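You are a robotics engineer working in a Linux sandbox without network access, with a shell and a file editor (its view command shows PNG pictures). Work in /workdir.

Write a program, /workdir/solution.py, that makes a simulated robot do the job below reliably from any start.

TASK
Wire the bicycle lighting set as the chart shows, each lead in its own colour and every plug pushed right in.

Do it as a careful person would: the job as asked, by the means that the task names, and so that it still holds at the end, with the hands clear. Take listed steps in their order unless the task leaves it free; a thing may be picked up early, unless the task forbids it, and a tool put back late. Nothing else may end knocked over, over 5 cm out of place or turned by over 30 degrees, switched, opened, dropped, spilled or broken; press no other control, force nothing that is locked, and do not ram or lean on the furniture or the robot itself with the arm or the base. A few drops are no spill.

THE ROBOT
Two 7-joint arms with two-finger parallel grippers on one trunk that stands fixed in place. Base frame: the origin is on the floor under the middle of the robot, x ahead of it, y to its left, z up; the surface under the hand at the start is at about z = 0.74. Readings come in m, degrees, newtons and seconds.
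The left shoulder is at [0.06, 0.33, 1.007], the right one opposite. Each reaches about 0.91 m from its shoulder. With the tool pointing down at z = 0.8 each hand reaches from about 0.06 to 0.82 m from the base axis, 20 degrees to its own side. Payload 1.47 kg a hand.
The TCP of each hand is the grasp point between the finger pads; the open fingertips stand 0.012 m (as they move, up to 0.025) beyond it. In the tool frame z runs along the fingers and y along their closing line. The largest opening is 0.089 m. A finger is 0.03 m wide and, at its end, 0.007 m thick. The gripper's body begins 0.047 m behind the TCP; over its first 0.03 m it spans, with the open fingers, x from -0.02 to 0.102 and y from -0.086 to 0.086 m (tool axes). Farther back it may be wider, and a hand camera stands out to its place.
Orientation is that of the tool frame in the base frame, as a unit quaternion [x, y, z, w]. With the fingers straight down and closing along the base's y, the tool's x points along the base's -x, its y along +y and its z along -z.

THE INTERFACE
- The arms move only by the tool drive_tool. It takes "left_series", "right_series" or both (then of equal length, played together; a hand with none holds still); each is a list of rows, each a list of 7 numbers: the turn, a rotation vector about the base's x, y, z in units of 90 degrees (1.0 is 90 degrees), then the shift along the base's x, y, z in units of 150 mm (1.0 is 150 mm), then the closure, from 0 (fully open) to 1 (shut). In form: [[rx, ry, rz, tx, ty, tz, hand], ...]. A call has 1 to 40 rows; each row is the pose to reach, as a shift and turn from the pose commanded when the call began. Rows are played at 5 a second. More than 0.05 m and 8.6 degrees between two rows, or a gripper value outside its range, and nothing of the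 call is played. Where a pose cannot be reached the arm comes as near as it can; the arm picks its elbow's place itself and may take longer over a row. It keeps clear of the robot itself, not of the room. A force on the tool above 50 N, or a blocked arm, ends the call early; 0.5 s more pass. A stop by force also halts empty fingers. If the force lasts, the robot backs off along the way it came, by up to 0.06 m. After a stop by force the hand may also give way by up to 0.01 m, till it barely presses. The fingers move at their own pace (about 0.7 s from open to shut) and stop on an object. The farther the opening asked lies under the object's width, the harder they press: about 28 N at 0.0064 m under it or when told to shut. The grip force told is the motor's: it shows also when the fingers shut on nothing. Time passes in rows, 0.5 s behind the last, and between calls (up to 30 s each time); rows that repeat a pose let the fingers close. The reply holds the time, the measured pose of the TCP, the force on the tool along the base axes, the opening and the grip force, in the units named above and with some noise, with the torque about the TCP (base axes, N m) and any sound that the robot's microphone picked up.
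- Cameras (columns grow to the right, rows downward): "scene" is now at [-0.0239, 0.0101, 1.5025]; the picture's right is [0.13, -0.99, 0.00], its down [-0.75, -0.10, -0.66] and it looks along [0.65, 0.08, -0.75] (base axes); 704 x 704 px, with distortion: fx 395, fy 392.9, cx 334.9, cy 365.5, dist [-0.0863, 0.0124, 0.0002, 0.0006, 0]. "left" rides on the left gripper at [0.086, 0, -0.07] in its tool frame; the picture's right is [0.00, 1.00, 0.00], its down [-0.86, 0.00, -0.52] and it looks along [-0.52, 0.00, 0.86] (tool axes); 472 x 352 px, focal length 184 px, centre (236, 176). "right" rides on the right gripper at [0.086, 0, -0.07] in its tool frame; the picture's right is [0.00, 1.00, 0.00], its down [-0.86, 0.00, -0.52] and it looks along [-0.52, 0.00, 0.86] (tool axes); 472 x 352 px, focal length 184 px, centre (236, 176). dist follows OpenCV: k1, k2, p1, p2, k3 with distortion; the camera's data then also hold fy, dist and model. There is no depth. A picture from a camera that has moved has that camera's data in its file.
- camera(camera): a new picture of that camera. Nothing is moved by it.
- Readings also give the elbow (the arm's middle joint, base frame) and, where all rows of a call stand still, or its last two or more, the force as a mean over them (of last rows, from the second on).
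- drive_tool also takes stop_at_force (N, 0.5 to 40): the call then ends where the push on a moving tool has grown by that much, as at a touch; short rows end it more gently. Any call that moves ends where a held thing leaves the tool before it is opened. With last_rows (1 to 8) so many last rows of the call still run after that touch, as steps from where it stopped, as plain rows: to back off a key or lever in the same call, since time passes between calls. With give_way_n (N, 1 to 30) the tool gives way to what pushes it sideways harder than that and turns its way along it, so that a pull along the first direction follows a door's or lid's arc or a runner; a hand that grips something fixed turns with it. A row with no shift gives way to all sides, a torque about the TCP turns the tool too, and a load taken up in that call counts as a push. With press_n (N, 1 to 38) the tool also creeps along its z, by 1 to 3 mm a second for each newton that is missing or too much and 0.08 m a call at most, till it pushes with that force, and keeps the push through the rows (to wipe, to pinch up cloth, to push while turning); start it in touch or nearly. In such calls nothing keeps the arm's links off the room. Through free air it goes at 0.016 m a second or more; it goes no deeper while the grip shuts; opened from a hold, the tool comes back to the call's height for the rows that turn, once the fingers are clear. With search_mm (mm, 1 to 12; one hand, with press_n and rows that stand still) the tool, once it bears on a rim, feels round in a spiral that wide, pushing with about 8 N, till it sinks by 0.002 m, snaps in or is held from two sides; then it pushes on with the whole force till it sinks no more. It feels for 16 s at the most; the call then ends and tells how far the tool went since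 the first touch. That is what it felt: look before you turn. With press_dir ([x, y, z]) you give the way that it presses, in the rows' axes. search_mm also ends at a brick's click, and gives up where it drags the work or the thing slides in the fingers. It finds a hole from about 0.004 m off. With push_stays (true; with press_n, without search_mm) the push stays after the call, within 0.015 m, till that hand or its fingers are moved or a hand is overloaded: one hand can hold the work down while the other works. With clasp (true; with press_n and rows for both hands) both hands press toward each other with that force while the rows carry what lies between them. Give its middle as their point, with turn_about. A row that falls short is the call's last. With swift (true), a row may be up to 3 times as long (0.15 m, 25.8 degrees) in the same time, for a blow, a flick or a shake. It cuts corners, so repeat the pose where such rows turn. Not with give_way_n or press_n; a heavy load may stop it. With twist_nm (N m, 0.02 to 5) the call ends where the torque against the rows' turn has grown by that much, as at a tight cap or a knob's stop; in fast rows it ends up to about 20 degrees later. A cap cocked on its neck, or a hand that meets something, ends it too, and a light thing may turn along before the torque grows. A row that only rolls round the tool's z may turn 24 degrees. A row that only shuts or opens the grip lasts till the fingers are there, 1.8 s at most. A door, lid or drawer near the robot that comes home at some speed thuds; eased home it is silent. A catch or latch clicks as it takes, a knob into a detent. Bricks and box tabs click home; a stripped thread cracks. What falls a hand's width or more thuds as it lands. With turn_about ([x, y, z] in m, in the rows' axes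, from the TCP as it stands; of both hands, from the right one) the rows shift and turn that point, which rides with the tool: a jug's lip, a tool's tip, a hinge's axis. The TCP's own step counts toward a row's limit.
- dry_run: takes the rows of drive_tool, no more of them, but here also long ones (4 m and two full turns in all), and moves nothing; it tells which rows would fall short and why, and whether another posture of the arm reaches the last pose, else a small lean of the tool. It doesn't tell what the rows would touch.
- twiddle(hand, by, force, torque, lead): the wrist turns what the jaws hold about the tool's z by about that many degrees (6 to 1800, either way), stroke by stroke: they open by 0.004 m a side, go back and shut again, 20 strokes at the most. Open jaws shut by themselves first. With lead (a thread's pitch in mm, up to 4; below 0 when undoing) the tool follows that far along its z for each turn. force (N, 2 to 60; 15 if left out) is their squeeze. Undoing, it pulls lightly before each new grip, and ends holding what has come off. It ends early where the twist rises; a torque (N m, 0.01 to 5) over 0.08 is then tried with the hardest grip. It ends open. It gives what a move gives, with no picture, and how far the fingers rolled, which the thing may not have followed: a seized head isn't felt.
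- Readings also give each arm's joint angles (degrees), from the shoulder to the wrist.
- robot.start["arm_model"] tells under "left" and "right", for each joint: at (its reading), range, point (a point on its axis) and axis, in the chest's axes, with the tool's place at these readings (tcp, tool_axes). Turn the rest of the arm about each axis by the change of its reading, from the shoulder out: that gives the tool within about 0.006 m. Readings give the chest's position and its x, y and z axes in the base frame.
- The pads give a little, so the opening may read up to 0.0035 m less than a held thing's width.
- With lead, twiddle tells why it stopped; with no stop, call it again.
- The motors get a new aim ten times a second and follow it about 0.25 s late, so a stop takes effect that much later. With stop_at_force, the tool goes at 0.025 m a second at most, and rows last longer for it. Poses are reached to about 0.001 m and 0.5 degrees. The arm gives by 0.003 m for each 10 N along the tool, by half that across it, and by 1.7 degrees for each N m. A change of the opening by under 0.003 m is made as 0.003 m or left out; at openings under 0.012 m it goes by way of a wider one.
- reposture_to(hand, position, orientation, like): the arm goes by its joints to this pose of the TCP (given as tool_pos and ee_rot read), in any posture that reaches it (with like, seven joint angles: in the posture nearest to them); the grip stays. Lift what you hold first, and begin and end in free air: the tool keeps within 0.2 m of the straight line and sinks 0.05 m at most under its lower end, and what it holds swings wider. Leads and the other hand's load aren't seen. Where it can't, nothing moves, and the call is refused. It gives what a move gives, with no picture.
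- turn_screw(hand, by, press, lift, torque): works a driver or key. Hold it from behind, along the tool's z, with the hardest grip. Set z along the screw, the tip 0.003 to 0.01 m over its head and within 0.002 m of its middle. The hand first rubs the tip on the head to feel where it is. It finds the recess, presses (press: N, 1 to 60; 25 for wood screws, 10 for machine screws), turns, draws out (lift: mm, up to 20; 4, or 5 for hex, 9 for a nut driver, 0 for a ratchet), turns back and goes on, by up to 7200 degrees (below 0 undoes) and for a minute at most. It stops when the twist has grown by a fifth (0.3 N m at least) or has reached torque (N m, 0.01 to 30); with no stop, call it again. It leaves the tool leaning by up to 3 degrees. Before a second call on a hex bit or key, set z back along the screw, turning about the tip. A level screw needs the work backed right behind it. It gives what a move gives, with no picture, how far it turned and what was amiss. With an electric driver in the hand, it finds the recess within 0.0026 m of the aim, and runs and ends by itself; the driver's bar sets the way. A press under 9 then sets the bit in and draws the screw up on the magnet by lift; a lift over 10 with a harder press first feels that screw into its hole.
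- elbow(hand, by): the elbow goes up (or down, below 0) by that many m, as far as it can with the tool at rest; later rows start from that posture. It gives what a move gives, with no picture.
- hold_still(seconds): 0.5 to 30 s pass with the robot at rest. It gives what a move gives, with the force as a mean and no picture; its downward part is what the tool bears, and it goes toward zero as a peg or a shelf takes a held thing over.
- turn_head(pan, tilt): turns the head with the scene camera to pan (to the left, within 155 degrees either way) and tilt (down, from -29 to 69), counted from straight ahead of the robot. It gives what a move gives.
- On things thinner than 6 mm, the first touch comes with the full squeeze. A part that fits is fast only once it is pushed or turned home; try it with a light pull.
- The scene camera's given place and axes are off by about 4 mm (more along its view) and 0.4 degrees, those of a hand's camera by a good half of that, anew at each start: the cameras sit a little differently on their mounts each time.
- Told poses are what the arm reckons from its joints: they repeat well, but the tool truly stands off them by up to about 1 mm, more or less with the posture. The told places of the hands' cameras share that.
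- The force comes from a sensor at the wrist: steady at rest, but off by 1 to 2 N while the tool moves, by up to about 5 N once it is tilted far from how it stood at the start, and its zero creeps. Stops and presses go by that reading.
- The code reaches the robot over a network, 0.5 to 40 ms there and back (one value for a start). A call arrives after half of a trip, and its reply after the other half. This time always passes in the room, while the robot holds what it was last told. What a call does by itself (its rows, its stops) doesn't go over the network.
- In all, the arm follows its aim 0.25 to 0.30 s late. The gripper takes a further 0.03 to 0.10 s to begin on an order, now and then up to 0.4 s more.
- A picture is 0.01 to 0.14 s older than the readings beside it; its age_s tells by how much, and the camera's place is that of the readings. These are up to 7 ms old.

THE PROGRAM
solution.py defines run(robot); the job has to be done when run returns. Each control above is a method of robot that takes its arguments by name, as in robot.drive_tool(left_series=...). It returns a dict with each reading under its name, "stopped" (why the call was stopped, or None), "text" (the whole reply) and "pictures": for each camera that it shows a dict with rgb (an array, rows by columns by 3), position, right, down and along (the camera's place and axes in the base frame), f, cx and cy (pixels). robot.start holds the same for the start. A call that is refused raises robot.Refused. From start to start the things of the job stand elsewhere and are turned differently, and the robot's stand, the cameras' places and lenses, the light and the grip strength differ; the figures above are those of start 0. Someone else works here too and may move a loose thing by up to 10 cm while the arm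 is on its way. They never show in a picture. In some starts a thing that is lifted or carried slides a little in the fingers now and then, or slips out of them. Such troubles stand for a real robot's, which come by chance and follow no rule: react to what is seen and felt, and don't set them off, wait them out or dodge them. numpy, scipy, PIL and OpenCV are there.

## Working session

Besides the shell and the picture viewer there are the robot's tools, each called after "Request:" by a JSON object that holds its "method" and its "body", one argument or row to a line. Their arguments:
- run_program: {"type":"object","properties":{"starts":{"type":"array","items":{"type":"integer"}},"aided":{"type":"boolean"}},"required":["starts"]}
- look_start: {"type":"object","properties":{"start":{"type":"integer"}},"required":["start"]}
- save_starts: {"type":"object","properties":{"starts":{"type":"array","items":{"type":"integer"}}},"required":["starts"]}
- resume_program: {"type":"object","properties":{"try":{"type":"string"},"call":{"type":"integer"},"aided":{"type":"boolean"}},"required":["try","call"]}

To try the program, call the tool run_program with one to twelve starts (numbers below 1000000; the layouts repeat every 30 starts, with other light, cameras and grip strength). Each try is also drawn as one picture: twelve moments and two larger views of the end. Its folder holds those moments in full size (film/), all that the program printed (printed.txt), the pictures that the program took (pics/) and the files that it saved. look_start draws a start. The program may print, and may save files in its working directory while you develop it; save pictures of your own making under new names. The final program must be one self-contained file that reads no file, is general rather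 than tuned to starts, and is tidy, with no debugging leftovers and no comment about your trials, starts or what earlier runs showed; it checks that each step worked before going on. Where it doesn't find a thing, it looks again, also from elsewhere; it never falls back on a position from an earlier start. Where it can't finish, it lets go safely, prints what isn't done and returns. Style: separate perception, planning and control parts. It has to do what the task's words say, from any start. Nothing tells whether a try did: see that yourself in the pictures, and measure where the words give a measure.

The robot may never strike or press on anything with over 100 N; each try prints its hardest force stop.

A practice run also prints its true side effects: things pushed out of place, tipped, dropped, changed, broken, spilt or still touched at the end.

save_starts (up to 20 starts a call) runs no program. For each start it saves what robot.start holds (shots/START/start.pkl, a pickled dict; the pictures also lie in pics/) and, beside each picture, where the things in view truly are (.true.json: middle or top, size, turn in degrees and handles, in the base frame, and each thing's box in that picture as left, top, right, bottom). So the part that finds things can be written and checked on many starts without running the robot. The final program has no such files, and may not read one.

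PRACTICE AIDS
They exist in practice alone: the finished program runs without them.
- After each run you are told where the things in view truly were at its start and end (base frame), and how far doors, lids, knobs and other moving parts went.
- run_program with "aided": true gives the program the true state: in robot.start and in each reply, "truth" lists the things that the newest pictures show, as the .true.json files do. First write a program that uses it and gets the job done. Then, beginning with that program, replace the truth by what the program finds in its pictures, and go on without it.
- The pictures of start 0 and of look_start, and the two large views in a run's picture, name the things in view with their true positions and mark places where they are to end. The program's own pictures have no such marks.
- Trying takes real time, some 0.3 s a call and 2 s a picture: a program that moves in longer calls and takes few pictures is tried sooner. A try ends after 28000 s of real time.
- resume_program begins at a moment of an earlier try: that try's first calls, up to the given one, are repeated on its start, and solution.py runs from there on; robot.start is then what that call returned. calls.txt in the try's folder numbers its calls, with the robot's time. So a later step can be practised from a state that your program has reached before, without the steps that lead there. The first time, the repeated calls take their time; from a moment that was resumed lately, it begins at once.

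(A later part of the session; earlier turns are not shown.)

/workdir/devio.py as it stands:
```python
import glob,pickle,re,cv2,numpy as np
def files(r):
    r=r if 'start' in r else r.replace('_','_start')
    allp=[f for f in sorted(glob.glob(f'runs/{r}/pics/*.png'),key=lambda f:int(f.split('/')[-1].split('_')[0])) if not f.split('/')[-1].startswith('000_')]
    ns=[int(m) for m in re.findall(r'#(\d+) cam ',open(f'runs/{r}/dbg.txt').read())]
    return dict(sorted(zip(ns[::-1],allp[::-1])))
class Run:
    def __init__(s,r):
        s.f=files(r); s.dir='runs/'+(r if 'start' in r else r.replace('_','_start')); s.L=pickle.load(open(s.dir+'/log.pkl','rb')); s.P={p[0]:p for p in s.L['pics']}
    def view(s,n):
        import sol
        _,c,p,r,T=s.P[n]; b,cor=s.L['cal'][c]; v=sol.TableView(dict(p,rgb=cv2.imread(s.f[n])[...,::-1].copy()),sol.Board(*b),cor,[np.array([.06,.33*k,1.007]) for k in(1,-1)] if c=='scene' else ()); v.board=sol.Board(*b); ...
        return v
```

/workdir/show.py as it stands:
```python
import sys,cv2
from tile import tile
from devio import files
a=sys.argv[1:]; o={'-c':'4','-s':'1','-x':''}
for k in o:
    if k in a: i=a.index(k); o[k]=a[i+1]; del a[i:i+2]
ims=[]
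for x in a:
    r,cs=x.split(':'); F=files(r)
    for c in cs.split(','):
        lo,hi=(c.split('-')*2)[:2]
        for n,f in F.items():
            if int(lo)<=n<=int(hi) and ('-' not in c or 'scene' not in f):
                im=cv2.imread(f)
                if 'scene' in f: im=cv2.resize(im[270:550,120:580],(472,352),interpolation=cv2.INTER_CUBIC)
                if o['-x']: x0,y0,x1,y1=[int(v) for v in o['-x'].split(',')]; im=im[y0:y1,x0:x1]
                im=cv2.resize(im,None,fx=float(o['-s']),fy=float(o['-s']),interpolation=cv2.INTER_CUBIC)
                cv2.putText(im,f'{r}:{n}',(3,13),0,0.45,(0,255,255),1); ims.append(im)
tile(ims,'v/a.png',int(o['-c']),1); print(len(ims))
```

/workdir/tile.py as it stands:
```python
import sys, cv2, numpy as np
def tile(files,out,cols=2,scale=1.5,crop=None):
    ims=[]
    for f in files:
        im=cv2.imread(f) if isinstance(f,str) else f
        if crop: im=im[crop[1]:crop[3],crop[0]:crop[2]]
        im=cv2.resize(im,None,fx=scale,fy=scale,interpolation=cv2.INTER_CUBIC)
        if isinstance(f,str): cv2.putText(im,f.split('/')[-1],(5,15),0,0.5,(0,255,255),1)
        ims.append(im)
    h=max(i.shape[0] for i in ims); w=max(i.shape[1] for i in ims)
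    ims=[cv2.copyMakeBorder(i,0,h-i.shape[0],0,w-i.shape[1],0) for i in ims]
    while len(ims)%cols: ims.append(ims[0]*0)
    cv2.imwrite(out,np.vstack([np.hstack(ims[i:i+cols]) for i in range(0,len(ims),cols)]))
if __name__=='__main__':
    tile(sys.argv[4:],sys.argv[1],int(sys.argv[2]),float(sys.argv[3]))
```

View /workdir/v/a.png

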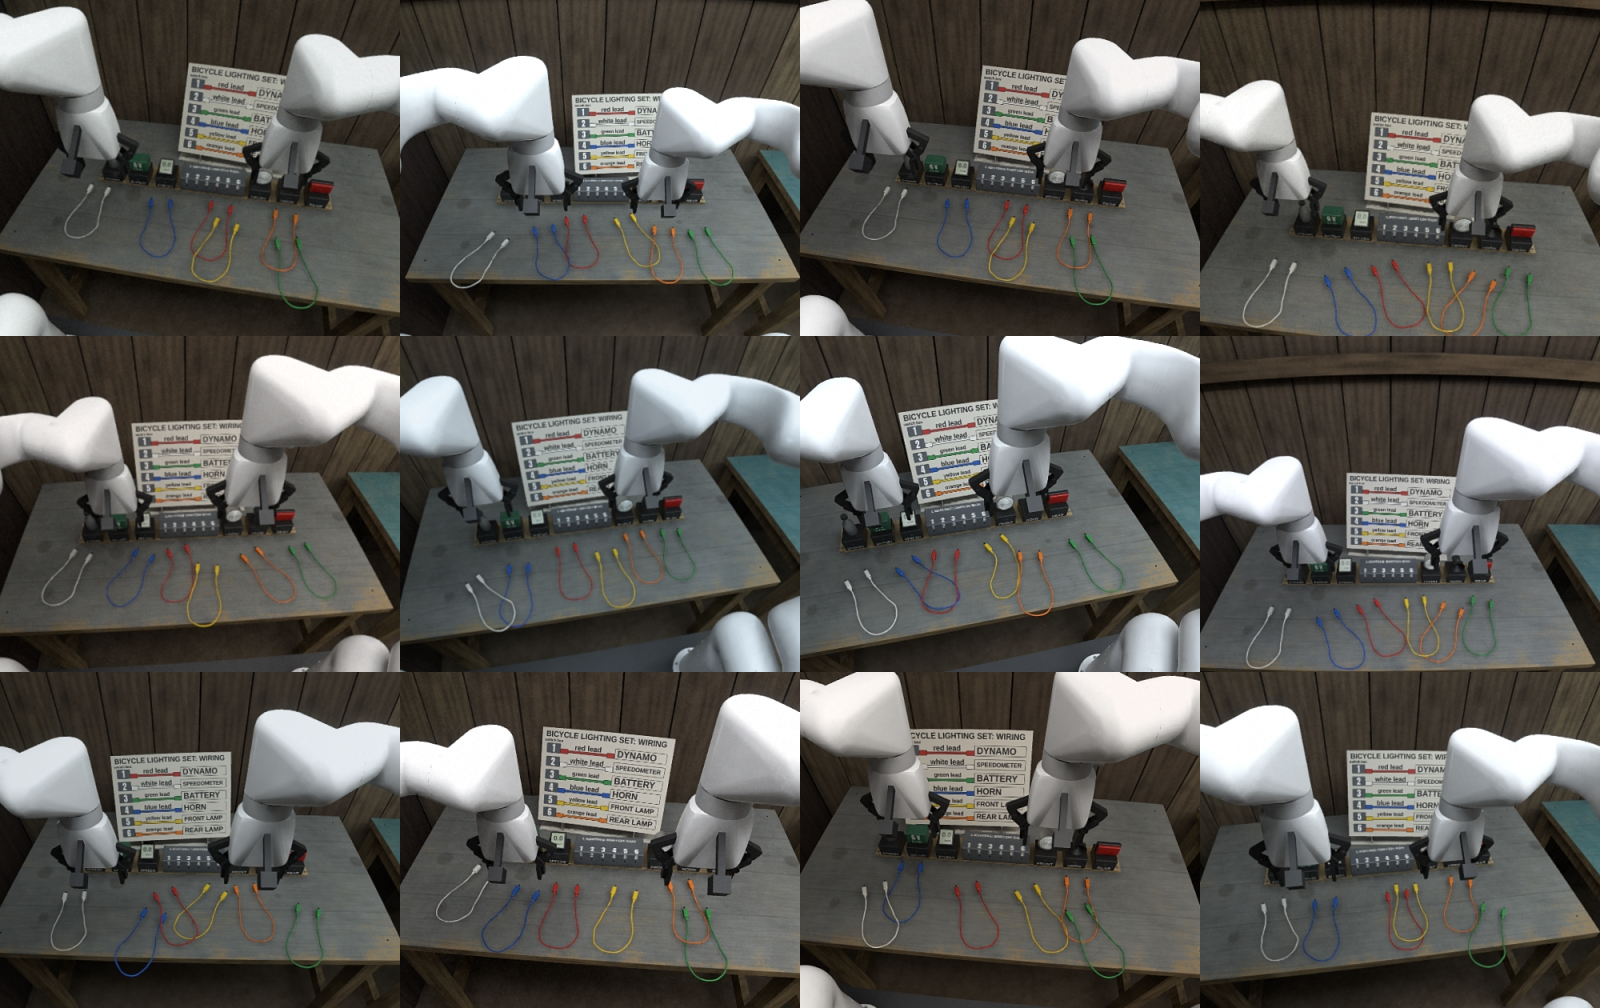

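Request:
{"method": "run_program", "body": {
  "starts": [120013,135019,150023,165024,180025,195026,210027,225028,240029,255009,270004,285022]
}}

```text
start 120013: the program ran to its end; ended at 1131 s after 579 calls; force stops 0; side effects: none; picture: runs/023_start120013/film.png
truly, at the start (base frame, m): red lead middle [0.466, 0.037, 0.743]; red plug middle [0.573, 0.117, 0.746], turned -68.0 degrees; red plug middle [0.588, 0.05, 0.746], turned -66.0 degrees; green lead middle [0.34, -0.225, 0.74]; green plug middle [0.463, -0.19, 0.746], turned -89.0 degrees; green plug middle [0.464, -0.256, 0.746], turned -89.0 degrees; white lead middle [0.359, 0.386, 0.742]; white plug middle [0.483, 0.416, 0.746], turned -91.0 degrees; white plug middle [0.482, 0.35, 0.746], turned -91.0 degrees; yellow lead middle [0.421, -0.07, 0.745]; yellow plug middle [0.511, 0.026, 0.747], turned -56.0 degrees; yellow plug middle [0.541, -0.035, 0.747], turned -59.0 degrees; blue lead middle [0.421, 0.259, 0.743]; blue plug middle [0.549, 0.254, 0.746], turned -107.0 degrees; blue plug middle [0.53, 0.191, 0.746], turned -107.0 degrees; orange lead middle [0.461, -0.113, 0.743]
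truly, at the end (base frame, m): red lead middle [0.537, 0.268, 0.758]; red plug middle [0.645, 0.4, 0.78], turned -90.0 degrees; red plug middle [0.645, 0.135, 0.78], turned -91.0 degrees; green lead middle [0.532, 0.185, 0.76]; green plug middle [0.645, 0.305, 0.779], turned -90.0 degrees; green plug middle [0.645, 0.067, 0.78], turned -90.0 degrees; white lead middle [0.542, 0.144, 0.759]; white plug middle [0.645, 0.101, 0.78], turned -90.0 degrees; white plug middle [0.645, 0.21, 0.78], turned -90.0 degrees; yellow lead middle [0.523, -0.062, 0.757]; yellow plug middle [0.645, -0.001, 0.78], turned -90.0 degrees; yellow plug middle [0.645, -0.11, 0.78], turned -90.0 degrees; blue lead middle [0.532, -0.086, 0.761]; blue plug middle [0.644, 0.033, 0.78], turned -89.0 degrees; blue plug middle [0.645, -0.205, 0.78], turned -90.0 degrees; orange lead middle [0.537, -0.167, 0.758]
0 setbacks; [] ['#579 all leads are in'] calls 579 real 1728 sim 1130.8

start 135019: the program ran to its end; ended at 1296 s after 670 calls; force stops 0; side effects: none; picture: runs/023_start135019/film.png
truly, at the start (base frame, m): red lead middle [0.383, 0.083, 0.743]; red plug middle [0.488, 0.157, 0.746], turned -70.0 degrees; red plug middle [0.51, 0.095, 0.746], turned -70.0 degrees; green lead middle [0.332, -0.264, 0.743]; green plug middle [0.43, -0.182, 0.747], turned -64.0 degrees; green plug middle [0.458, -0.242, 0.747], turned -65.0 degrees; white lead middle [0.36, 0.369, 0.744]; white plug middle [0.461, 0.446, 0.746], turned -67.0 degrees; white plug middle [0.487, 0.386, 0.746], turned -69.0 degrees; yellow lead middle [0.391, -0.114, 0.743]; yellow plug middle [0.487, -0.03, 0.746], turned -61.0 degrees; yellow plug middle [0.518, -0.088, 0.746],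 turned -66.0 degrees; blue lead middle [0.447, 0.319, 0.743]; blue plug middle [0.568, 0.357, 0.746], turned -90.0 degrees; blue plug middle [0.572, 0.291, 0.746], turned -88.0 degrees; orange lead middle [0.432, -0.211, 0.744]
truly, at the end (base frame, m): red lead middle [0.486, 0.267, 0.759]; red plug middle [0.595, 0.4, 0.78], turned -89.0 degrees; red plug middle [0.595, 0.135, 0.78], turned -91.0 degrees; green lead middle [0.51, 0.186, 0.763]; green plug middle [0.595, 0.068, 0.78], turned -92.0 degrees; green plug middle [0.595, 0.305, 0.78], turned -89.0 degrees; white lead middle [0.473, 0.153, 0.76]; white plug middle [0.595, 0.21, 0.78], turned -90.0 degrees; white plug middle [0.595, 0.101, 0.78], turned -90.0 degrees; yellow lead middle [0.474, -0.06, 0.757]; yellow plug middle [0.595, -0.001, 0.78], turned -90.0 degrees; yellow plug middle [0.595, -0.11, 0.78], turned -90.0 degrees; blue lead middle [0.487, -0.099, 0.762]; blue plug middle [0.595, 0.033, 0.78], turned -90.0 degrees; blue plug middle [0.595, -0.205, 0.78], turned -90.0 degrees; orange lead middle [0.487, -0.169, 0.757]
3 setbacks; ["#178 trying again: the fingers didn't shut on the green plug", '#198 trying again: the fingers met something beside the gree', "#254 trying again: the green plug didn't go in"] ['#670 all leads are in'] calls 670 real 1879 sim 1296.2

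start 150023: the program ran to its end; ended at 1183 s after 598 calls; force stops 0; side effects: none; picture: runs/023_start150023/film.png
truly, at the start (base frame, m): red lead middle [0.501, 0.026, 0.744]; red plug middle [0.618, 0.08, 0.746], turned -79.0 degrees; red plug middle [0.629, 0.014, 0.746], turned -81.0 degrees; green lead middle [0.44, -0.414, 0.743]; green plug middle [0.558, -0.363, 0.746], turned -81.0 degrees; green plug middle [0.567, -0.428, 0.746], turned -81.0 degrees; white lead middle [0.426, 0.377, 0.743]; white plug middle [0.55, 0.346, 0.746], turned -119.0 degrees; white plug middle [0.518, 0.288, 0.746], turned -119.0 degrees; yellow lead middle [0.509, -0.179, 0.743]; yellow plug middle [0.613, -0.104, 0.746], turned -69.0 degrees; yellow plug middle [0.636, -0.165, 0.746], turned -69.0 degrees; blue lead middle [0.459, 0.122, 0.744]; blue plug middle [0.571, 0.19, 0.746], turned -74.0 degrees; blue plug middle [0.583, 0.125, 0.746], turned -76.0 degrees; orange lead middle [0.449, -0.254, 0.744]
truly, at the end (base frame, m): red lead middle [0.587, 0.168, 0.758]; red plug middle [0.695, 0.3, 0.78], turned -89.0 degrees; red plug middle [0.695, 0.035, 0.78], turned -90.0 degrees; green lead middle [0.582, 0.088, 0.762]; green plug middle [0.695, 0.205, 0.78], turned -90.0 degrees; green plug middle [0.695, -0.033, 0.78], turned -90.0 degrees; white lead middle [0.573, 0.059, 0.758]; white plug middle [0.695, 0.11, 0.78], turned -90.0 degrees; white plug middle [0.695, 0.001, 0.78], turned -90.0 degrees; yellow lead middle [0.574, -0.165, 0.757]; yellow plug middle [0.695, -0.101, 0.779], turned -90.0 degrees; yellow plug middle [0.695, -0.21, 0.78], turned -90.0 degrees; blue lead middle [0.582, -0.185, 0.761]; blue plug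 middle [0.695, -0.067, 0.78], turned -90.0 degrees; blue plug middle [0.695, -0.305, 0.78], turned -90.0 degrees; orange lead middle [0.587, -0.268, 0.758]
0 setbacks; [] ['#598 all leads are in'] calls 598 real 1747 sim 1183.1

start 165024: the program ran to its end; ended at 1159 s after 605 calls; force stops 0; side effects: none; picture: runs/023_start165024/film.png
truly, at the start (base frame, m): red lead middle [0.495, 0.068, 0.743]; red plug middle [0.621, 0.092, 0.746], turned -94.0 degrees; red plug middle [0.616, 0.026, 0.746], turned -94.0 degrees; green lead middle [0.343, -0.402, 0.741]; green plug middle [0.468, -0.372, 0.746], turned -91.0 degrees; green plug middle [0.466, -0.438, 0.746], turned -91.0 degrees; white lead middle [0.492, 0.202, 0.743]; white plug middle [0.616, 0.232, 0.746], turned -91.0 degrees; white plug middle [0.615, 0.166, 0.746], turned -92.0 degrees; yellow lead middle [0.397, -0.069, 0.743]; yellow plug middle [0.524, -0.055, 0.746], turned -99.0 degrees; yellow plug middle [0.514, -0.12, 0.746], turned -99.0 degrees; blue lead middle [0.425, 0.114, 0.745]; blue plug middle [0.548, 0.153, 0.747], turned -87.0 degrees; blue plug middle [0.549, 0.087, 0.746], turned -87.0 degrees; orange lead middle [0.479, -0.116, 0.744]
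truly, at the end (base frame, m): red lead middle [0.537, 0.168, 0.758]; red plug middle [0.645, 0.3, 0.78], turned -89.0 degrees; red plug middle [0.645, 0.035, 0.78], turned -90.0 degrees; green lead middle [0.535, 0.091, 0.761]; green plug middle [0.645, 0.205, 0.78], turned -90.0 degrees; green plug middle [0.645, -0.033, 0.779], turned -90.0 degrees; white lead middle [0.523, 0.059, 0.758]; white plug middle [0.645, 0.11, 0.779], turned -90.0 degrees; white plug middle [0.645, 0.001, 0.78], turned -90.0 degrees; yellow lead middle [0.524, -0.144, 0.758]; yellow plug middle [0.645, -0.101, 0.779], turned -90.0 degrees; yellow plug middle [0.645, -0.21, 0.78], turned -90.0 degrees; blue lead middle [0.532, -0.187, 0.762]; blue plug middle [0.645, -0.067, 0.78], turned -90.0 degrees; blue plug middle [0.645, -0.305, 0.78], turned -90.0 degrees; orange lead middle [0.537, -0.267, 0.758]
0 setbacks; [] ['#605 all leads are in'] calls 605 real 1754 sim 1159.4

start 180025: the program ran to its end; ended at 1216 s after 600 calls; force stops 0; side effects: none; picture: runs/023_start180025/film.png
truly, at the start (base frame, m): red lead middle [0.457, -0.065, 0.743]; red plug middle [0.552, 0.022, 0.746], turned -63.0 degrees; red plug middle [0.582, -0.037, 0.746], turned -63.0 degrees; green lead middle [0.439, -0.429, 0.743]; green plug middle [0.556, -0.377, 0.746], turned -81.0 degrees; green plug middle [0.566, -0.442, 0.746], turned -81.0 degrees; white lead middle [0.348, 0.227, 0.741]; white plug middle [0.475, 0.245, 0.746], turned -97.0 degrees; white plug middle [0.467, 0.18, 0.746], turned -97.0 degrees; yellow lead middle [0.489, -0.211, 0.743]; yellow plug middle [0.592, -0.135, 0.746], turned -70.0 degrees; yellow plug middle [0.618, -0.196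, 0.746], turned -68.0 degrees; blue lead middle [0.48, 0.139, 0.745]; blue plug middle [0.603, 0.171, 0.746], turned -88.0 degrees; blue plug middle [0.606, 0.105, 0.746], turned -88.0 degrees; orange lead middle [0.493, -0.205, 0.746]
truly, at the end (base frame, m): red lead middle [0.537, 0.167, 0.759]; red plug middle [0.645, 0.3, 0.779], turned -90.0 degrees; red plug middle [0.645, 0.035, 0.78], turned -90.0 degrees; green lead middle [0.532, 0.087, 0.761]; green plug middle [0.645, 0.205, 0.78], turned -89.0 degrees; green plug middle [0.645, -0.033, 0.779], turned -90.0 degrees; white lead middle [0.524, 0.056, 0.757]; white plug middle [0.645, 0.11, 0.78], turned -90.0 degrees; white plug middle [0.645, 0.001, 0.78], turned -90.0 degrees; yellow lead middle [0.523, -0.158, 0.758]; yellow plug middle [0.644, -0.101, 0.78], turned -90.0 degrees; yellow plug middle [0.645, -0.21, 0.779], turned -90.0 degrees; blue lead middle [0.531, -0.186, 0.762]; blue plug middle [0.645, -0.067, 0.78], turned -89.0 degrees; blue plug middle [0.645, -0.305, 0.78], turned -90.0 degrees; orange lead middle [0.537, -0.267, 0.758]
0 setbacks; [] ['#600 all leads are in'] calls 600 real 1866 sim 1215.5

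start 195026: the program ran to its end; ended at 1426 s after 740 calls; force stops 0; side effects: none; picture: runs/023_start195026/film.png
truly, at the start (base frame, m): red lead middle [0.535, 0.092, 0.747]; red plug middle [0.66, 0.123, 0.746], turned -91.0 degrees; red plug middle [0.658, 0.057, 0.746], turned -91.0 degrees; green lead middle [0.483, -0.305, 0.744]; green plug middle [0.611, -0.299, 0.746], turned -101.0 degrees; green plug middle [0.598, -0.364, 0.746], turned -101.0 degrees; white lead middle [0.45, 0.23, 0.744]; white plug middle [0.567, 0.282, 0.746], turned -80.0 degrees; white plug middle [0.578, 0.217, 0.746], turned -81.0 degrees; yellow lead middle [0.542, -0.101, 0.743]; yellow plug middle [0.668, -0.077, 0.746], turned -94.0 degrees; yellow plug middle [0.663, -0.143, 0.746], turned -94.0 degrees; blue lead middle [0.44, 0.131, 0.743]; blue plug middle [0.567, 0.138, 0.746], turned -103.0 degrees; blue plug middle [0.555, 0.073, 0.746], turned -101.0 degrees; orange lead middle [0.447, -0.246, 0.743]
truly, at the end (base frame, m): red lead middle [0.587, 0.219, 0.76]; red plug middle [0.695, 0.35, 0.78], turned -90.0 degrees; red plug middle [0.695, 0.085, 0.78], turned -90.0 degrees; green lead middle [0.586, 0.149, 0.763]; green plug middle [0.695, 0.017, 0.78], turned 90.0 degrees; green plug middle [0.695, 0.255, 0.78], turned 90.0 degrees; white lead middle [0.573, 0.106, 0.758]; white plug middle [0.695, 0.16, 0.78], turned -90.0 degrees; white plug middle [0.695, 0.051, 0.78], turned -90.0 degrees; yellow lead middle [0.573, -0.101, 0.757]; yellow plug middle [0.695, -0.051, 0.78], turned -90.0 degrees; yellow plug middle [0.695, -0.16, 0.78], turned -90.0 degrees; blue lead middle [0.581, -0.136, 0.762]; blue plug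 middle [0.695, -0.017, 0.78], turned -90.0 degrees; blue plug middle [0.695, -0.255, 0.78], turned -91.0 degrees; orange lead middle [0.587, -0.221, 0.76]
0 setbacks; [] ['#740 all leads are in'] calls 740 real 2120 sim 1425.5

start 210027: the program ran to its end; ended at 1203 s after 629 calls; force stops 0; side effects: none; picture: runs/023_start210027/film.png
truly, at the start (base frame, m): red lead middle [0.465, 0.103, 0.743]; red plug middle [0.584, 0.073, 0.746], turned -119.0 degrees; red plug middle [0.562, 0.011, 0.746], turned -121.0 degrees; green lead middle [0.538, -0.298, 0.743]; green plug middle [0.656, -0.349, 0.746], turned -128.0 degrees; green plug middle [0.615, -0.401, 0.746], turned -128.0 degrees; white lead middle [0.479, 0.44, 0.743]; white plug middle [0.605, 0.415, 0.746], turned -116.0 degrees; white plug middle [0.576, 0.356, 0.746], turned -116.0 degrees; yellow lead middle [0.533, -0.056, 0.743]; yellow plug middle [0.645, 0.012, 0.746], turned -76.0 degrees; yellow plug middle [0.66, -0.052, 0.746], turned -76.0 degrees; blue lead middle [0.546, 0.191, 0.743]; blue plug middle [0.673, 0.207, 0.746], turned -94.0 degrees; blue plug middle [0.666, 0.141, 0.746], turned -99.0 degrees; orange lead middle [0.501, -0.172, 0.743]
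truly, at the end (base frame, m): red lead middle [0.587, 0.218, 0.758]; red plug middle [0.695, 0.35, 0.78], turned -90.0 degrees; red plug middle [0.695, 0.085, 0.78], turned -90.0 degrees; green lead middle [0.582, 0.138, 0.762]; green plug middle [0.695, 0.255, 0.779], turned -90.0 degrees; green plug middle [0.695, 0.017, 0.78], turned -90.0 degrees; white lead middle [0.573, 0.109, 0.758]; white plug middle [0.695, 0.16, 0.78], turned -90.0 degrees; white plug middle [0.695, 0.051, 0.78], turned -90.0 degrees; yellow lead middle [0.573, -0.114, 0.758]; yellow plug middle [0.694, -0.051, 0.78], turned -90.0 degrees; yellow plug middle [0.695, -0.16, 0.78], turned -90.0 degrees; blue lead middle [0.582, -0.137, 0.762]; blue plug middle [0.695, -0.017, 0.78], turned -90.0 degrees; blue plug middle [0.695, -0.255, 0.78], turned -90.0 degrees; orange lead middle [0.587, -0.216, 0.758]
0 setbacks; [] ['#629 all leads are in'] calls 629 real 1769 sim 1202.9

start 225028: the program ran to its end; ended at 1286 s after 630 calls; force stops 0; side effects: none; picture: runs/023_start225028/film.png
truly, at the start (base frame, m): red lead middle [0.429, -0.019, 0.743]; red plug middle [0.543, 0.041, 0.746], turned -78.0 degrees; red plug middle [0.557, -0.023, 0.746], turned -82.0 degrees; green lead middle [0.468, -0.51, 0.743]; green plug middle [0.546, -0.408, 0.746], turned -53.0 degrees; green plug middle [0.586, -0.461, 0.746], turned -53.0 degrees; white lead middle [0.429, 0.275, 0.743]; white plug middle [0.523, 0.306, 0.746], turned -55.0 degrees; white plug middle [0.561, 0.252, 0.746], turned -55.0 degrees; yellow lead middle [0.463, -0.046, 0.744]; yellow plug middle [0.589, -0.082, 0.746], turned -122.0 degrees; yellow plug middle [0.547, -0.14,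 0.746], turned -118.0 degrees; blue lead middle [0.376, 0.195, 0.743]; blue plug middle [0.504, 0.183, 0.746], turned -110.0 degrees; blue plug middle [0.481, 0.121, 0.746], turned -110.0 degrees; orange lead middle [0.446, -0.226, 0.743]
truly, at the end (base frame, m): red lead middle [0.537, 0.167, 0.758]; red plug middle [0.645, 0.3, 0.78], turned -89.0 degrees; red plug middle [0.645, 0.035, 0.78], turned -90.0 degrees; green lead middle [0.532, 0.088, 0.759]; green plug middle [0.645, 0.205, 0.78], turned -90.0 degrees; green plug middle [0.645, -0.033, 0.78], turned -90.0 degrees; white lead middle [0.539, 0.103, 0.759]; white plug middle [0.645, 0.11, 0.78], turned -90.0 degrees; white plug middle [0.645, 0.001, 0.78], turned -90.0 degrees; yellow lead middle [0.528, -0.178, 0.757]; yellow plug middle [0.645, -0.101, 0.78], turned -90.0 degrees; yellow plug middle [0.645, -0.21, 0.78], turned -90.0 degrees; blue lead middle [0.532, -0.185, 0.762]; blue plug middle [0.644, -0.067, 0.781], turned -90.0 degrees; blue plug middle [0.645, -0.305, 0.78], turned -90.0 degrees; orange lead middle [0.537, -0.268, 0.76]
0 setbacks; [] ['#630 all leads are in'] calls 630 real 1970 sim 1286.0

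start 240029: the program ran to its end; ended at 2026 s after 1290 calls; force stops 0; side effects: none; picture: runs/023_start240029/film.png
truly, at the start (base frame, m): red lead middle [0.409, 0.1, 0.748]; red plug middle [0.534, 0.133, 0.747], turned -92.0 degrees; red plug middle [0.531, 0.067, 0.747], turned -92.0 degrees; green lead middle [0.371, -0.214, 0.742]; green plug middle [0.494, -0.178, 0.746], turned -88.0 degrees; green plug middle [0.496, -0.244, 0.746], turned -88.0 degrees; white lead middle [0.469, 0.318, 0.743]; white plug middle [0.548, 0.419, 0.746], turned -53.0 degrees; white plug middle [0.588, 0.366, 0.746], turned -53.0 degrees; yellow lead middle [0.498, 0.014, 0.743]; yellow plug middle [0.595, 0.101, 0.746], turned -95.0 degrees; yellow plug middle [0.59, 0.035, 0.746], turned -95.0 degrees; blue lead middle [0.337, 0.152, 0.74]; blue plug middle [0.457, 0.196, 0.746], turned -85.0 degrees; blue plug middle [0.463, 0.131, 0.746], turned -85.0 degrees; orange lead middle [0.471, -0.222, 0.745]
truly, at the end (base frame, m): red lead middle [0.537, 0.267, 0.762]; red plug middle [0.645, 0.4, 0.78], turned -90.0 degrees; red plug middle [0.645, 0.135, 0.78], turned -91.0 degrees; green lead middle [0.533, 0.186, 0.758]; green plug middle [0.645, 0.305, 0.78], turned -90.0 degrees; green plug middle [0.645, 0.067, 0.78], turned -91.0 degrees; white lead middle [0.523, 0.159, 0.759]; white plug middle [0.645, 0.21, 0.78], turned -90.0 degrees; white plug middle [0.645, 0.101, 0.78], turned -90.0 degrees; yellow lead middle [0.547, -0.103, 0.759]; yellow plug middle [0.645, -0.001, 0.78], turned -90.0 degrees; yellow plug middle [0.645, -0.11, 0.78], turned -90.0 degrees; blue lead middle [0.531, -0.089, 0.759]; blue plug middle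 [0.644, 0.032, 0.779], turned -86.0 degrees; blue plug middle [0.645, -0.205, 0.78], turned -90.0 degrees; orange lead middle [0.642, 0.05, 0.771]
7 setbacks; ['#610 trying again: something lies close to the orange cord', '#625 trying again: something lies close to the orange cord', '#640 trying again: something lies close to the orange cord'] ['#1290 not done: blue, orange'] calls 1290 real 2588 sim 2025.6

start 255009: the program ran to its end; ended at 1141 s after 616 calls; force stops 0; side effects: none; picture: runs/023_start255009/film.png
truly, at the start (base frame, m): red lead middle [0.425, -0.076, 0.743]; red plug middle [0.521, 0.009, 0.746], turned -64.0 degrees; red plug middle [0.55, -0.05, 0.746], turned -64.0 degrees; green lead middle [0.449, -0.377, 0.743]; green plug middle [0.576, -0.354, 0.746], turned -95.0 degrees; green plug middle [0.57, -0.42, 0.746], turned -95.0 degrees; white lead middle [0.39, 0.311, 0.743]; white plug middle [0.515, 0.339, 0.746], turned -92.0 degrees; white plug middle [0.513, 0.273, 0.746], turned -92.0 degrees; yellow lead middle [0.495, -0.009, 0.747]; yellow plug middle [0.615, -0.045, 0.746], turned -119.0 degrees; yellow plug middle [0.583, -0.103, 0.746], turned -119.0 degrees; blue lead middle [0.473, 0.117, 0.743]; blue plug middle [0.589, 0.171, 0.746], turned -80.0 degrees; blue plug middle [0.6, 0.106, 0.746], turned -80.0 degrees; orange lead middle [0.413, -0.216, 0.743]
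truly, at the end (base frame, m): red lead middle [0.538, 0.171, 0.757]; red plug middle [0.645, 0.3, 0.78], turned -90.0 degrees; red plug middle [0.645, 0.035, 0.78], turned -90.0 degrees; green lead middle [0.532, 0.088, 0.761]; green plug middle [0.645, 0.205, 0.779], turned -90.0 degrees; green plug middle [0.645, -0.033, 0.78], turned -90.0 degrees; white lead middle [0.523, 0.055, 0.757]; white plug middle [0.644, 0.11, 0.779], turned -90.0 degrees; white plug middle [0.645, 0.001, 0.78], turned -90.0 degrees; yellow lead middle [0.524, -0.154, 0.761]; yellow plug middle [0.645, -0.101, 0.779], turned -90.0 degrees; yellow plug middle [0.645, -0.21, 0.78], turned -90.0 degrees; blue lead middle [0.531, -0.187, 0.764]; blue plug middle [0.644, -0.067, 0.78], turned -90.0 degrees; blue plug middle [0.645, -0.305, 0.78], turned -90.0 degrees; orange lead middle [0.537, -0.267, 0.758]
1 setbacks; ["#418 trying again: the fingers can't get at the red plug"] ['#616 all leads are in'] calls 616 real 1733 sim 1141.1

start 270004: the program ran to its end; ended at 1422 s after 731 calls; force stops 0; side effects: none; picture: runs/023_start270004/film.png
truly, at the start (base frame, m): red lead middle [0.526, 0.076, 0.744]; red plug middle [0.626, 0.155, 0.746], turned -66.0 degrees; red plug middle [0.654, 0.095, 0.746], turned -69.0 degrees; green lead middle [0.485, -0.321, 0.743]; green plug middle [0.595, -0.257, 0.746], turned -75.0 degrees; green plug middle [0.613, -0.32, 0.746], turned -75.0 degrees; white lead middle [0.403, 0.367, 0.742]; white plug middle [0.519, 0.42, 0.746], turned -81.0 degrees; white plug middle [0.53, 0.355, 0.746], turned -81.0 degrees; yellow lead middle [0.542, 0.009, 0.744]; yellow plug middle [0.665, -0.03, 0.746], turned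 -123.0 degrees; yellow plug middle [0.629, -0.085, 0.746], turned -123.0 degrees; blue lead middle [0.499, 0.274, 0.743]; blue plug middle [0.62, 0.316, 0.746], turned -85.0 degrees; blue plug middle [0.625, 0.251, 0.746], turned -85.0 degrees; orange lead middle [0.474, -0.175, 0.743]
truly, at the end (base frame, m): red lead middle [0.586, 0.27, 0.757]; red plug middle [0.695, 0.4, 0.78], turned -89.0 degrees; red plug middle [0.694, 0.136, 0.78], turned -94.0 degrees; green lead middle [0.582, 0.188, 0.762]; green plug middle [0.695, 0.305, 0.78], turned -90.0 degrees; green plug middle [0.695, 0.067, 0.78], turned -90.0 degrees; white lead middle [0.572, 0.16, 0.757]; white plug middle [0.695, 0.21, 0.78], turned -90.0 degrees; white plug middle [0.691, 0.102, 0.78], turned -91.0 degrees; yellow lead middle [0.573, -0.058, 0.757]; yellow plug middle [0.695, -0.001, 0.78], turned -90.0 degrees; yellow plug middle [0.695, -0.11, 0.78], turned -90.0 degrees; blue lead middle [0.68, -0.022, 0.784]; blue plug middle [0.694, 0.034, 0.78], turned -92.0 degrees; blue plug middle [0.694, -0.204, 0.78], turned -94.0 degrees; orange lead middle [0.587, -0.169, 0.76]
0 setbacks; [] ['#731 all leads are in'] calls 731 real 2153 sim 1422.0

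start 285022: the program ran to its end; ended at 1032 s after 554 calls; force stops 0; side effects: none; picture: runs/023_start285022/film.png
truly, at the start (base frame, m): red lead middle [0.448, -0.005, 0.744]; red plug middle [0.575, 0.004, 0.746], turned -99.0 degrees; red plug middle [0.564, -0.061, 0.746], turned -99.0 degrees; green lead middle [0.428, -0.457, 0.743]; green plug middle [0.556, -0.47, 0.746], turned -110.0 degrees; green plug middle [0.533, -0.532, 0.746], turned -110.0 degrees; white lead middle [0.387, 0.313, 0.743]; white plug middle [0.515, 0.299, 0.746], turned -111.0 degrees; white plug middle [0.491, 0.237, 0.746], turned -111.0 degrees; yellow lead middle [0.426, -0.166, 0.743]; yellow plug middle [0.542, -0.112, 0.746], turned -80.0 degrees; yellow plug middle [0.554, -0.177, 0.746], turned -80.0 degrees; blue lead middle [0.418, 0.051, 0.743]; blue plug middle [0.534, 0.107, 0.746], turned -79.0 degrees; blue plug middle [0.546, 0.042, 0.747], turned -79.0 degrees; orange lead middle [0.473, -0.342, 0.743]
truly, at the end (base frame, m): red lead middle [0.537, 0.117, 0.758]; red plug middle [0.645, 0.25, 0.78], turned -90.0 degrees; red plug middle [0.645, -0.015, 0.78], turned -91.0 degrees; green lead middle [0.532, 0.038, 0.762]; green plug middle [0.645, 0.155, 0.78], turned -90.0 degrees; green plug middle [0.645, -0.083, 0.78], turned -90.0 degrees; white lead middle [0.523, 0.009, 0.758]; white plug middle [0.645, 0.06, 0.779], turned -90.0 degrees; white plug middle [0.645, -0.049, 0.78], turned -90.0 degrees; yellow lead middle [0.527, -0.226, 0.757]; yellow plug middle [0.645, -0.151, 0.78], turned -90.0 degrees; yellow plug middle [0.645, -0.26, 0.78], turned -90.0 degrees; blue lead middle [0.532, -0.235, 0.762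]; blue plug middle [0.645, -0.117, 0.78], turned -90.0 degrees; blue plug middle [0.645, -0.355, 0.78], turned -90.0 degrees; orange lead middle [0.537, -0.318, 0.76]
0 setbacks; [] ['#554 all leads are in'] calls 554 real 1611 sim 1031.6
```

```bash
cd /workdir; python3 lg.py 023_270004 0 9999 g; python3 scenes.py 023_270004
```

```text
 => chart: 1 - red - DYNAMO => chart: 2 - white - SPEEDOMETER => chart: 3 - green - BATTERY => chart: 4 - blue - HORN => chart: 5 - yellow - FRONT LAMP => chart: 6 - orange - REAR LAMP
S41 S(yellow right0/20 (490,71,742 y-147) end (391,-30,773 y-124) 
S65 W(yellow, left0/20, (590,-4,746 y5), 7  True short [-0.1 -0.7 -0.1] gap0.0005 => yellow plug is in
S97 W(yellow, right0/20, (579,-102,746 y-25), 9  True short [-0.5 -0.4  0. ] gap-0.00025 => yellow plug is in
S130 W(orange, right0/20, (597,-140,746 y-0), 8  True short [ 0.2 -0.4 -0.1] gap2.602e-18 => orange plug is in
S162 W(orange, right0/58, (600,-204,746 y-29), 11  True short [-0.8 -0.5  0.3] gap-0.00025 => orange plug is in
S192 S(blue left1/20 (419,273,742 y-99) end (341,93,773 y-82) 
S216 W(blue, right0/20, (545,95,746 y12), 10  True short [-0.4 -0.4 -0.2] gap-0.00025 => blue plug is in
S248 W(blue, left0/20, (489,134,746 y85), 6  True short [-0.2 -0.5  0.3] gap2.602e-18 => blue plug is in
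S280 S(red left0/20 (480,10,742 y101) end (431,234,773 y67) 
S304 W(red, left0/72, (630,288,746 y15), 0  True short [-1.3 -0.4  0.9] gap-0.00025 => red plug is in
S338 P(red, left1/-40, (620,202,746 y-38), (629,239,746 y-19) 
S362 W(red, left0/72, (631,239,746 y-29), 3  True short [-0.5 -0.4  0.3] gap-0.00025 => red plug is in
S395 S(white left0/20 (337,338,742 y122) end (381,14,773 y118) 
S419 W(white, left0/40, (547,118,746 y14), 2  True short [ 0.2 -0.6  0. ] gap-0.00025 => white plug is in
S451 W(white, left0/72, (590,28,746 y-41), 4 H False short [-1.5 -0.4  1.4] gap0.00425 False short [-2.1 -0.5  2.1] gap0.003 => white plug is in
S508 S(green right1/20 (406,-339,742 y107) end (418,-148,773 y172) 
S532 W(green, left0/40, (413,47,746 y74), 1  True short [-0.3 -0.5  0.4] gap-0.0005 => green plug is in
S565 P(green, right0/20, (546,61,746 y-58), (584,44,746 y-9) 
S589 P(green, left1/-40, (602,53,746 y-58), (614,59,746 y-29) 
S613 W(green, left0/72, (615,60,746 y-36), 5  True short [-2.7 -0.4  2. ] gap0.00325 short9.1 gap0.001 => green plug is in
S613 inspect [] gap-0.0005 gap-0.00025 gap0.0005 gap-0.0005 gap0.0035 False short [-2.  -0.5  2.5] gap0.0025 gap0.00075 gap-0.00025 gap0.0005 gap-0.0005 gap0.00025 gap-0.00025 gap-0.00075 => all leads are in
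20
```

View /workdir/v/a.png

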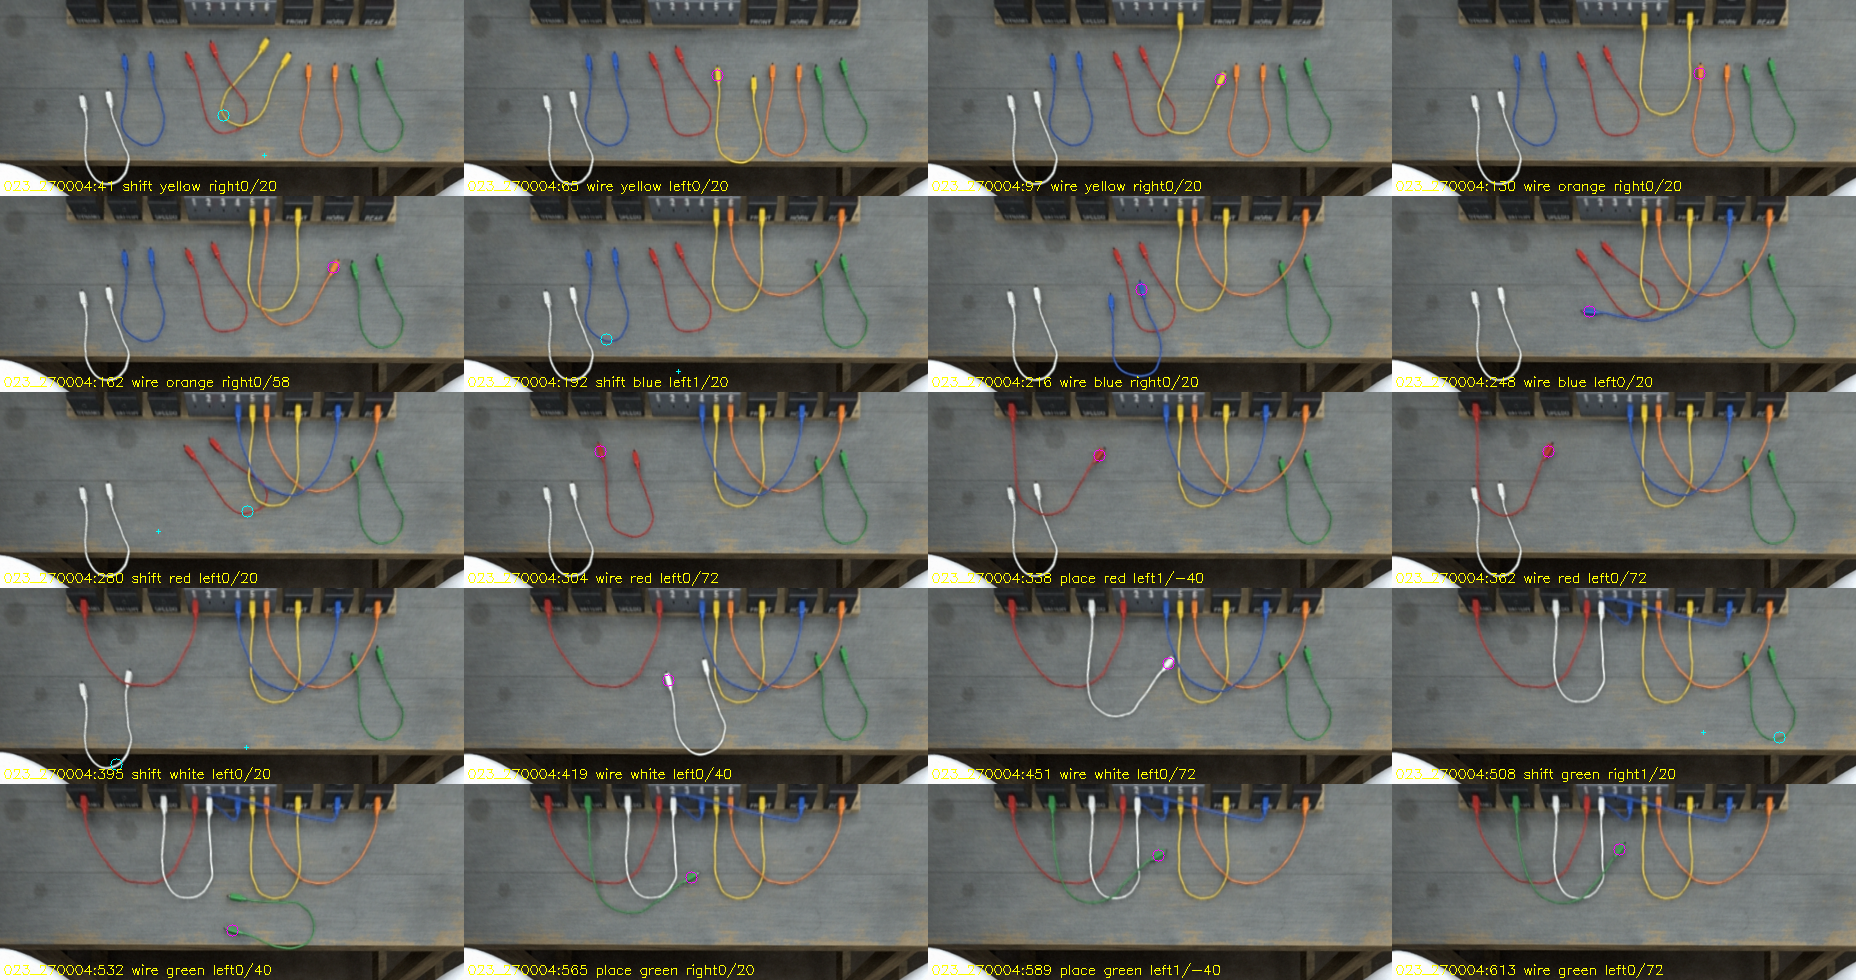

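```bash
cd /workdir; python3 show.py 023_270004:452-507 -c 3 -s 1.3;  awk '/#451 /,/#508 /' runs/023_start270004/dbg.txt | cut -c1-170 | grep -v -E "dry|hold_|cam "
```

```text
5
survey [] ->  white[[(694.4,209.8,780.0 y0.1 p0.0), (590.5,28.4,746.5 y-41.2 p0.0)] [2, None] -- n72] green[[(611.4,-317.8,746.5 y13.2 p0.0), (605.0,-254.5,746.5 y-8.0 p0
order [, ] -> [white, green] 
wire [, Wiring(white, left0/72, (590.5,28.4,746.5 y-41.2 p0.0), 4)]
  #452 t941 drive l  p [439.5, 599.9, 959.6] F [0.6, -0.3, -0.1] w 22.0 J [-63, -4, 28, 124, -149]  
  #453 t943 repos l {'like': [-11, 55, 72, 78, -52, 83, -162]} p [586.9, -4.3, 929.8] F [0.4, -0.3, -0.3] w 22.0 J [-9, 53, 70, 75, -164]  
  #454 t945 drive l  p [627.1, -3.5, 852.5] F [0.4, -0.1, -0.1] w 22.0 J [-4, 61, 63, 70, -167]  
  #458 t948 drive l  p [625.4, 52.9, 827.9] F [0.4, -0.3, 0.0] w 22.0 J [-20, 59, 66, 89, -166]  
  #461 t951 drive l  p [565.4, -12.6, 827.8] F [0.5, -0.2, -0.2] w 22.0 J [-15, 56, 66, 95, -156]  
measure_plug [[V456, V460, V463], white, (588.9,26.1,746.5 y-42.8 p0.0)] -> (589.0,26.3,746.5 y-42.4 p0.0) 
surroundings [[V456, V460, V463], white, (586.4,28.6,746.5 y-42.4 p0.0), 0.0065] -> Surroundings(False, True, False) 
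  #464 t954 drive l  p [565.5, -12.5, 827.8] F [0.4, -0.1, 0.0] w 0.0 J [-15, 56, 66, 95, -156]  
  #465 t955 drive l  p [585.0, 30.2, 812.1] F [0.4, -0.3, -0.2] w 0.0 J [-21, 57, 66, 97, -159]  
  #466 t957 drive l {'stop_': 3} p [583.9, 30.7, 781.6] F [0.4, -0.2, -0.2] w 0.0 J [-20, 60, 64, 97, -159]  
  #467 t958 drive l  p [584.0, 30.7, 781.7] F [0.5, -0.1, -0.2] w 18.0 J [-20, 60, 64, 97, -159]  
  #468 t960 drive l {'stop_': 3.5} p [584.8, 30.0, 770.9] F [0.4, -0.2, 0.0] w 18.0 J [-19, 60, 62, 97, -158]  
reach_down [left, (584.5,30.4,770.7 y-42.4 p6.0), 0.018, 0.757] -> 0.000169 
  #469 t961 drive l  p [584.7, 30.0, 770.9] F [0.4, -0.3, 0.0] w 13.0 J [-19, 60, 62, 97, -158]  
pick [, Wiring(white, left0/72, (590.5,28.4,746.5 y-41.2 p0.0), 4), (698.1,100.7,780.0 y0.1 p0.0)] -> [left, Grip(3.0,-24.9,p-6.2)] 
  #470 t970 drive l {'stop_': 5} p [666.3, 100.3, 805.1] F [0.0, -1.0, 0.0] w 13.3 J [-17, 57, 56, 84, -130]  
  #471 t971 drive l  p [674.6, 101.4, 804.3] F [-0.4, -1.6, -0.2] w 13.3 J [-16, 58, 55, 82, -131]  
  #472 t973 drive l  p [674.4, 99.9, 805.4] F [-0.2, -1.3, -0.2] w 13.3 J [-16, 58, 55, 82, -130]  
  #473 t975 drive l {'press': 10} p [683.8, 101.0, 804.7] F [-10.0, 2.5, 2.4] w 13.0 J [-14, 60, 55, 78, -132]  
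  #474 t977 drive l {'press': 20} p [686.1, 100.8, 804.9] F [-20.5, 4.3, 5.3] w 13.0 J [-13, 60, 54, 76, -133]  
  #475 t980 drive l {'press': 32} p [687.8, 100.4, 804.5] F [-31.6, 8.5, 8.6] w 13.3 J [-12, 61, 54, 74, -134]  
  #476 t982 drive l {'press': 38} p [690.6, 100.4, 803.7] F [-36.8, 9.4, 9.5] w 13.3 J [-11, 62, 54, 72, -135]  
  #477 t984 drive l  p [690.2, 100.9, 803.2] F [-11.9, 2.0, 1.2] w 13.3 J [-13, 61, 54, 75, -134]  
  #478 t985 drive l  p [689.9, 101.1, 803.0] F [-2.4, -1.1, -2.7] w 13.3 J [-13, 60, 54, 76, -133]  
push_home [, left, (688.4,100.7,804.4 y0.1 p6.2)] -> False short [-1.5 -0.4  1.4]
  #479 t986 drive l {'stop_': 8} p [688.3, 101.3, 802.7] F [-2.1, -0.6, -1.4] w 13.0 J [-14, 60, 54, 77, -133]  stopped in row 3 (left hand): the force on the tool change
  #480 t987 drive l {'stop_': 8} p [688.2, 101.3, 802.7] F [0.0, -0.7, -2.6] w 13.0 J [-14, 60, 54, 77, -133]  stopped in row 2 (left hand): the force on the tool changed
  #481 t988 drive l  p [688.5, 100.5, 805.3] F [0.0, 0.2, -0.3] w 22.0 J [-14, 60, 54, 77, -133]  
  #482 t991 drive l {'stop_': 4} p [688.0, 101.4, 862.4] F [0.3, 0.0, -0.1] w 22.0 J [-14, 55, 56, 75, -135]  
seating_gap [V484, white, (694.1,100.7,780.0 y0.1 p0.0)] -> 0.00425 
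  #486 t994 drive l  p [683.7, 100.4, 861.4] F [0.2, 0.0, -0.1] w 22.0 J [-14, 55, 56, 76, -135]  
  #487 t995 drive l  p [684.0, 101.3, 853.3] F [0.1, -0.2, -0.1] w 22.0 J [-14, 55, 56, 77, -135]  
  #488 t996 drive l  p [683.4, 100.0, 823.0] F [0.2, 0.0, 0.1] w 22.0 J [-14, 57, 54, 78, -133]  
  #489 t997 drive l  p [683.4, 99.9, 823.1] F [0.3, -0.3, 0.1] w 22.0 J [-14, 57, 54, 78, -133]  
  #490 t999 drive l {'stop_': 3.5} p [684.4, 101.1, 801.4] F [0.4, -0.1, 0.0] w 22.0 J [-14, 59, 53, 78, -133]  
reach_down [left, (683.7,100.7,801.2 y0.1 p6.0), 0.022] -> 0.000237 
  #491 t1000 drive l  p [684.3, 101.0, 801.3] F [0.2, -0.3, 0.1] w 13.3 J [-14, 59, 53, 78, -133]  
  #492 t1003 drive l {'press': 10} p [684.6, 100.9, 801.5] F [-10.6, 3.1, 3.6] w 13.3 J [-13, 59, 53, 78, -133]  
  #493 t1005 drive l {'press': 20} p [685.5, 100.9, 801.7] F [-20.3, 6.3, 6.7] w 13.3 J [-12, 60, 52, 76, -134]  
  #494 t1008 drive l {'press': 32} p [687.6, 100.7, 800.9] F [-31.5, 9.3, 10.1] w 13.3 J [-11, 60, 52, 74, -135]  
  #495 t1010 drive l {'press': 38} p [691.2, 100.7, 799.7] F [-38.2, 11.7, 10.3] w 13.3 J [-10, 61, 52, 72, -136]  
  #496 t1011 drive l  p [690.7, 100.9, 799.2] F [-8.1, 2.2, 0.4] w 13.3 J [-12, 60, 52, 75, -134]  
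  #497 t1012 drive l  p [690.3, 101.1, 799.1] F [-3.5, 1.0, 0.1] w 13.3 J [-12, 60, 52, 76, -134]  
  #498 t1014 drive l  p [690.1, 101.2, 799.1] F [-2.2, -0.1, 0.1] w 13.3 J [-12, 60, 52, 76, -134]  
push_home [, left, (688.0,100.7,801.2 y0.1 p6.0)] -> False short [-2.1 -0.5  2.1]
  #499 t1015 drive l  p [690.2, 104.3, 799.4] F [-5.1, 4.3, -2.6] w 21.2 J [-12, 60, 52, 76, -134]  
  #500 t1016 drive l {'stop_': 4} p [690.1, 103.5, 805.3] F [-4.7, 1.9, -0.5] w 21.6 J [-12, 59, 52, 76, -134]  stopped in row 1 (left hand): the force on the tool change
  #501 t1018 drive l {'stop_': 4} p [667.7, 107.7, 801.2] F [0.4, -1.7, 0.2] w 22.3 J [-17, 56, 53, 85, -132]  
  #502 t1019 drive l  p [667.4, 107.6, 800.8] F [0.3, -2.4, -0.6] w 35.3 J [-17, 56, 53, 85, -132]  
  #503 t1024 drive l {'stop_': 4} p [667.1, 110.9, 908.7] F [0.2, -0.2, 0.0] w 35.3 J [-17, 48, 58, 80, -136]  
seating_gap [V505, white, (694.1,100.7,780.0 y0.1 p0.0)] -> 0.003 
>>> white plug is in
  #506 t1027 drive l  p [622.9, 111.2, 930.2] F [0.2, -0.1, 0.2] w 35.3 J [-26, 41, 64, 91, -133]  
  #507 t1029 repos l {'like': [-75, -7, 40, 123, 5, 63, -153]} p [439.3, 600.8, 960.5] F [0.6, -0.5, 0.2] w 35.3 J [-68, -4, 33, 124, -149]  
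```

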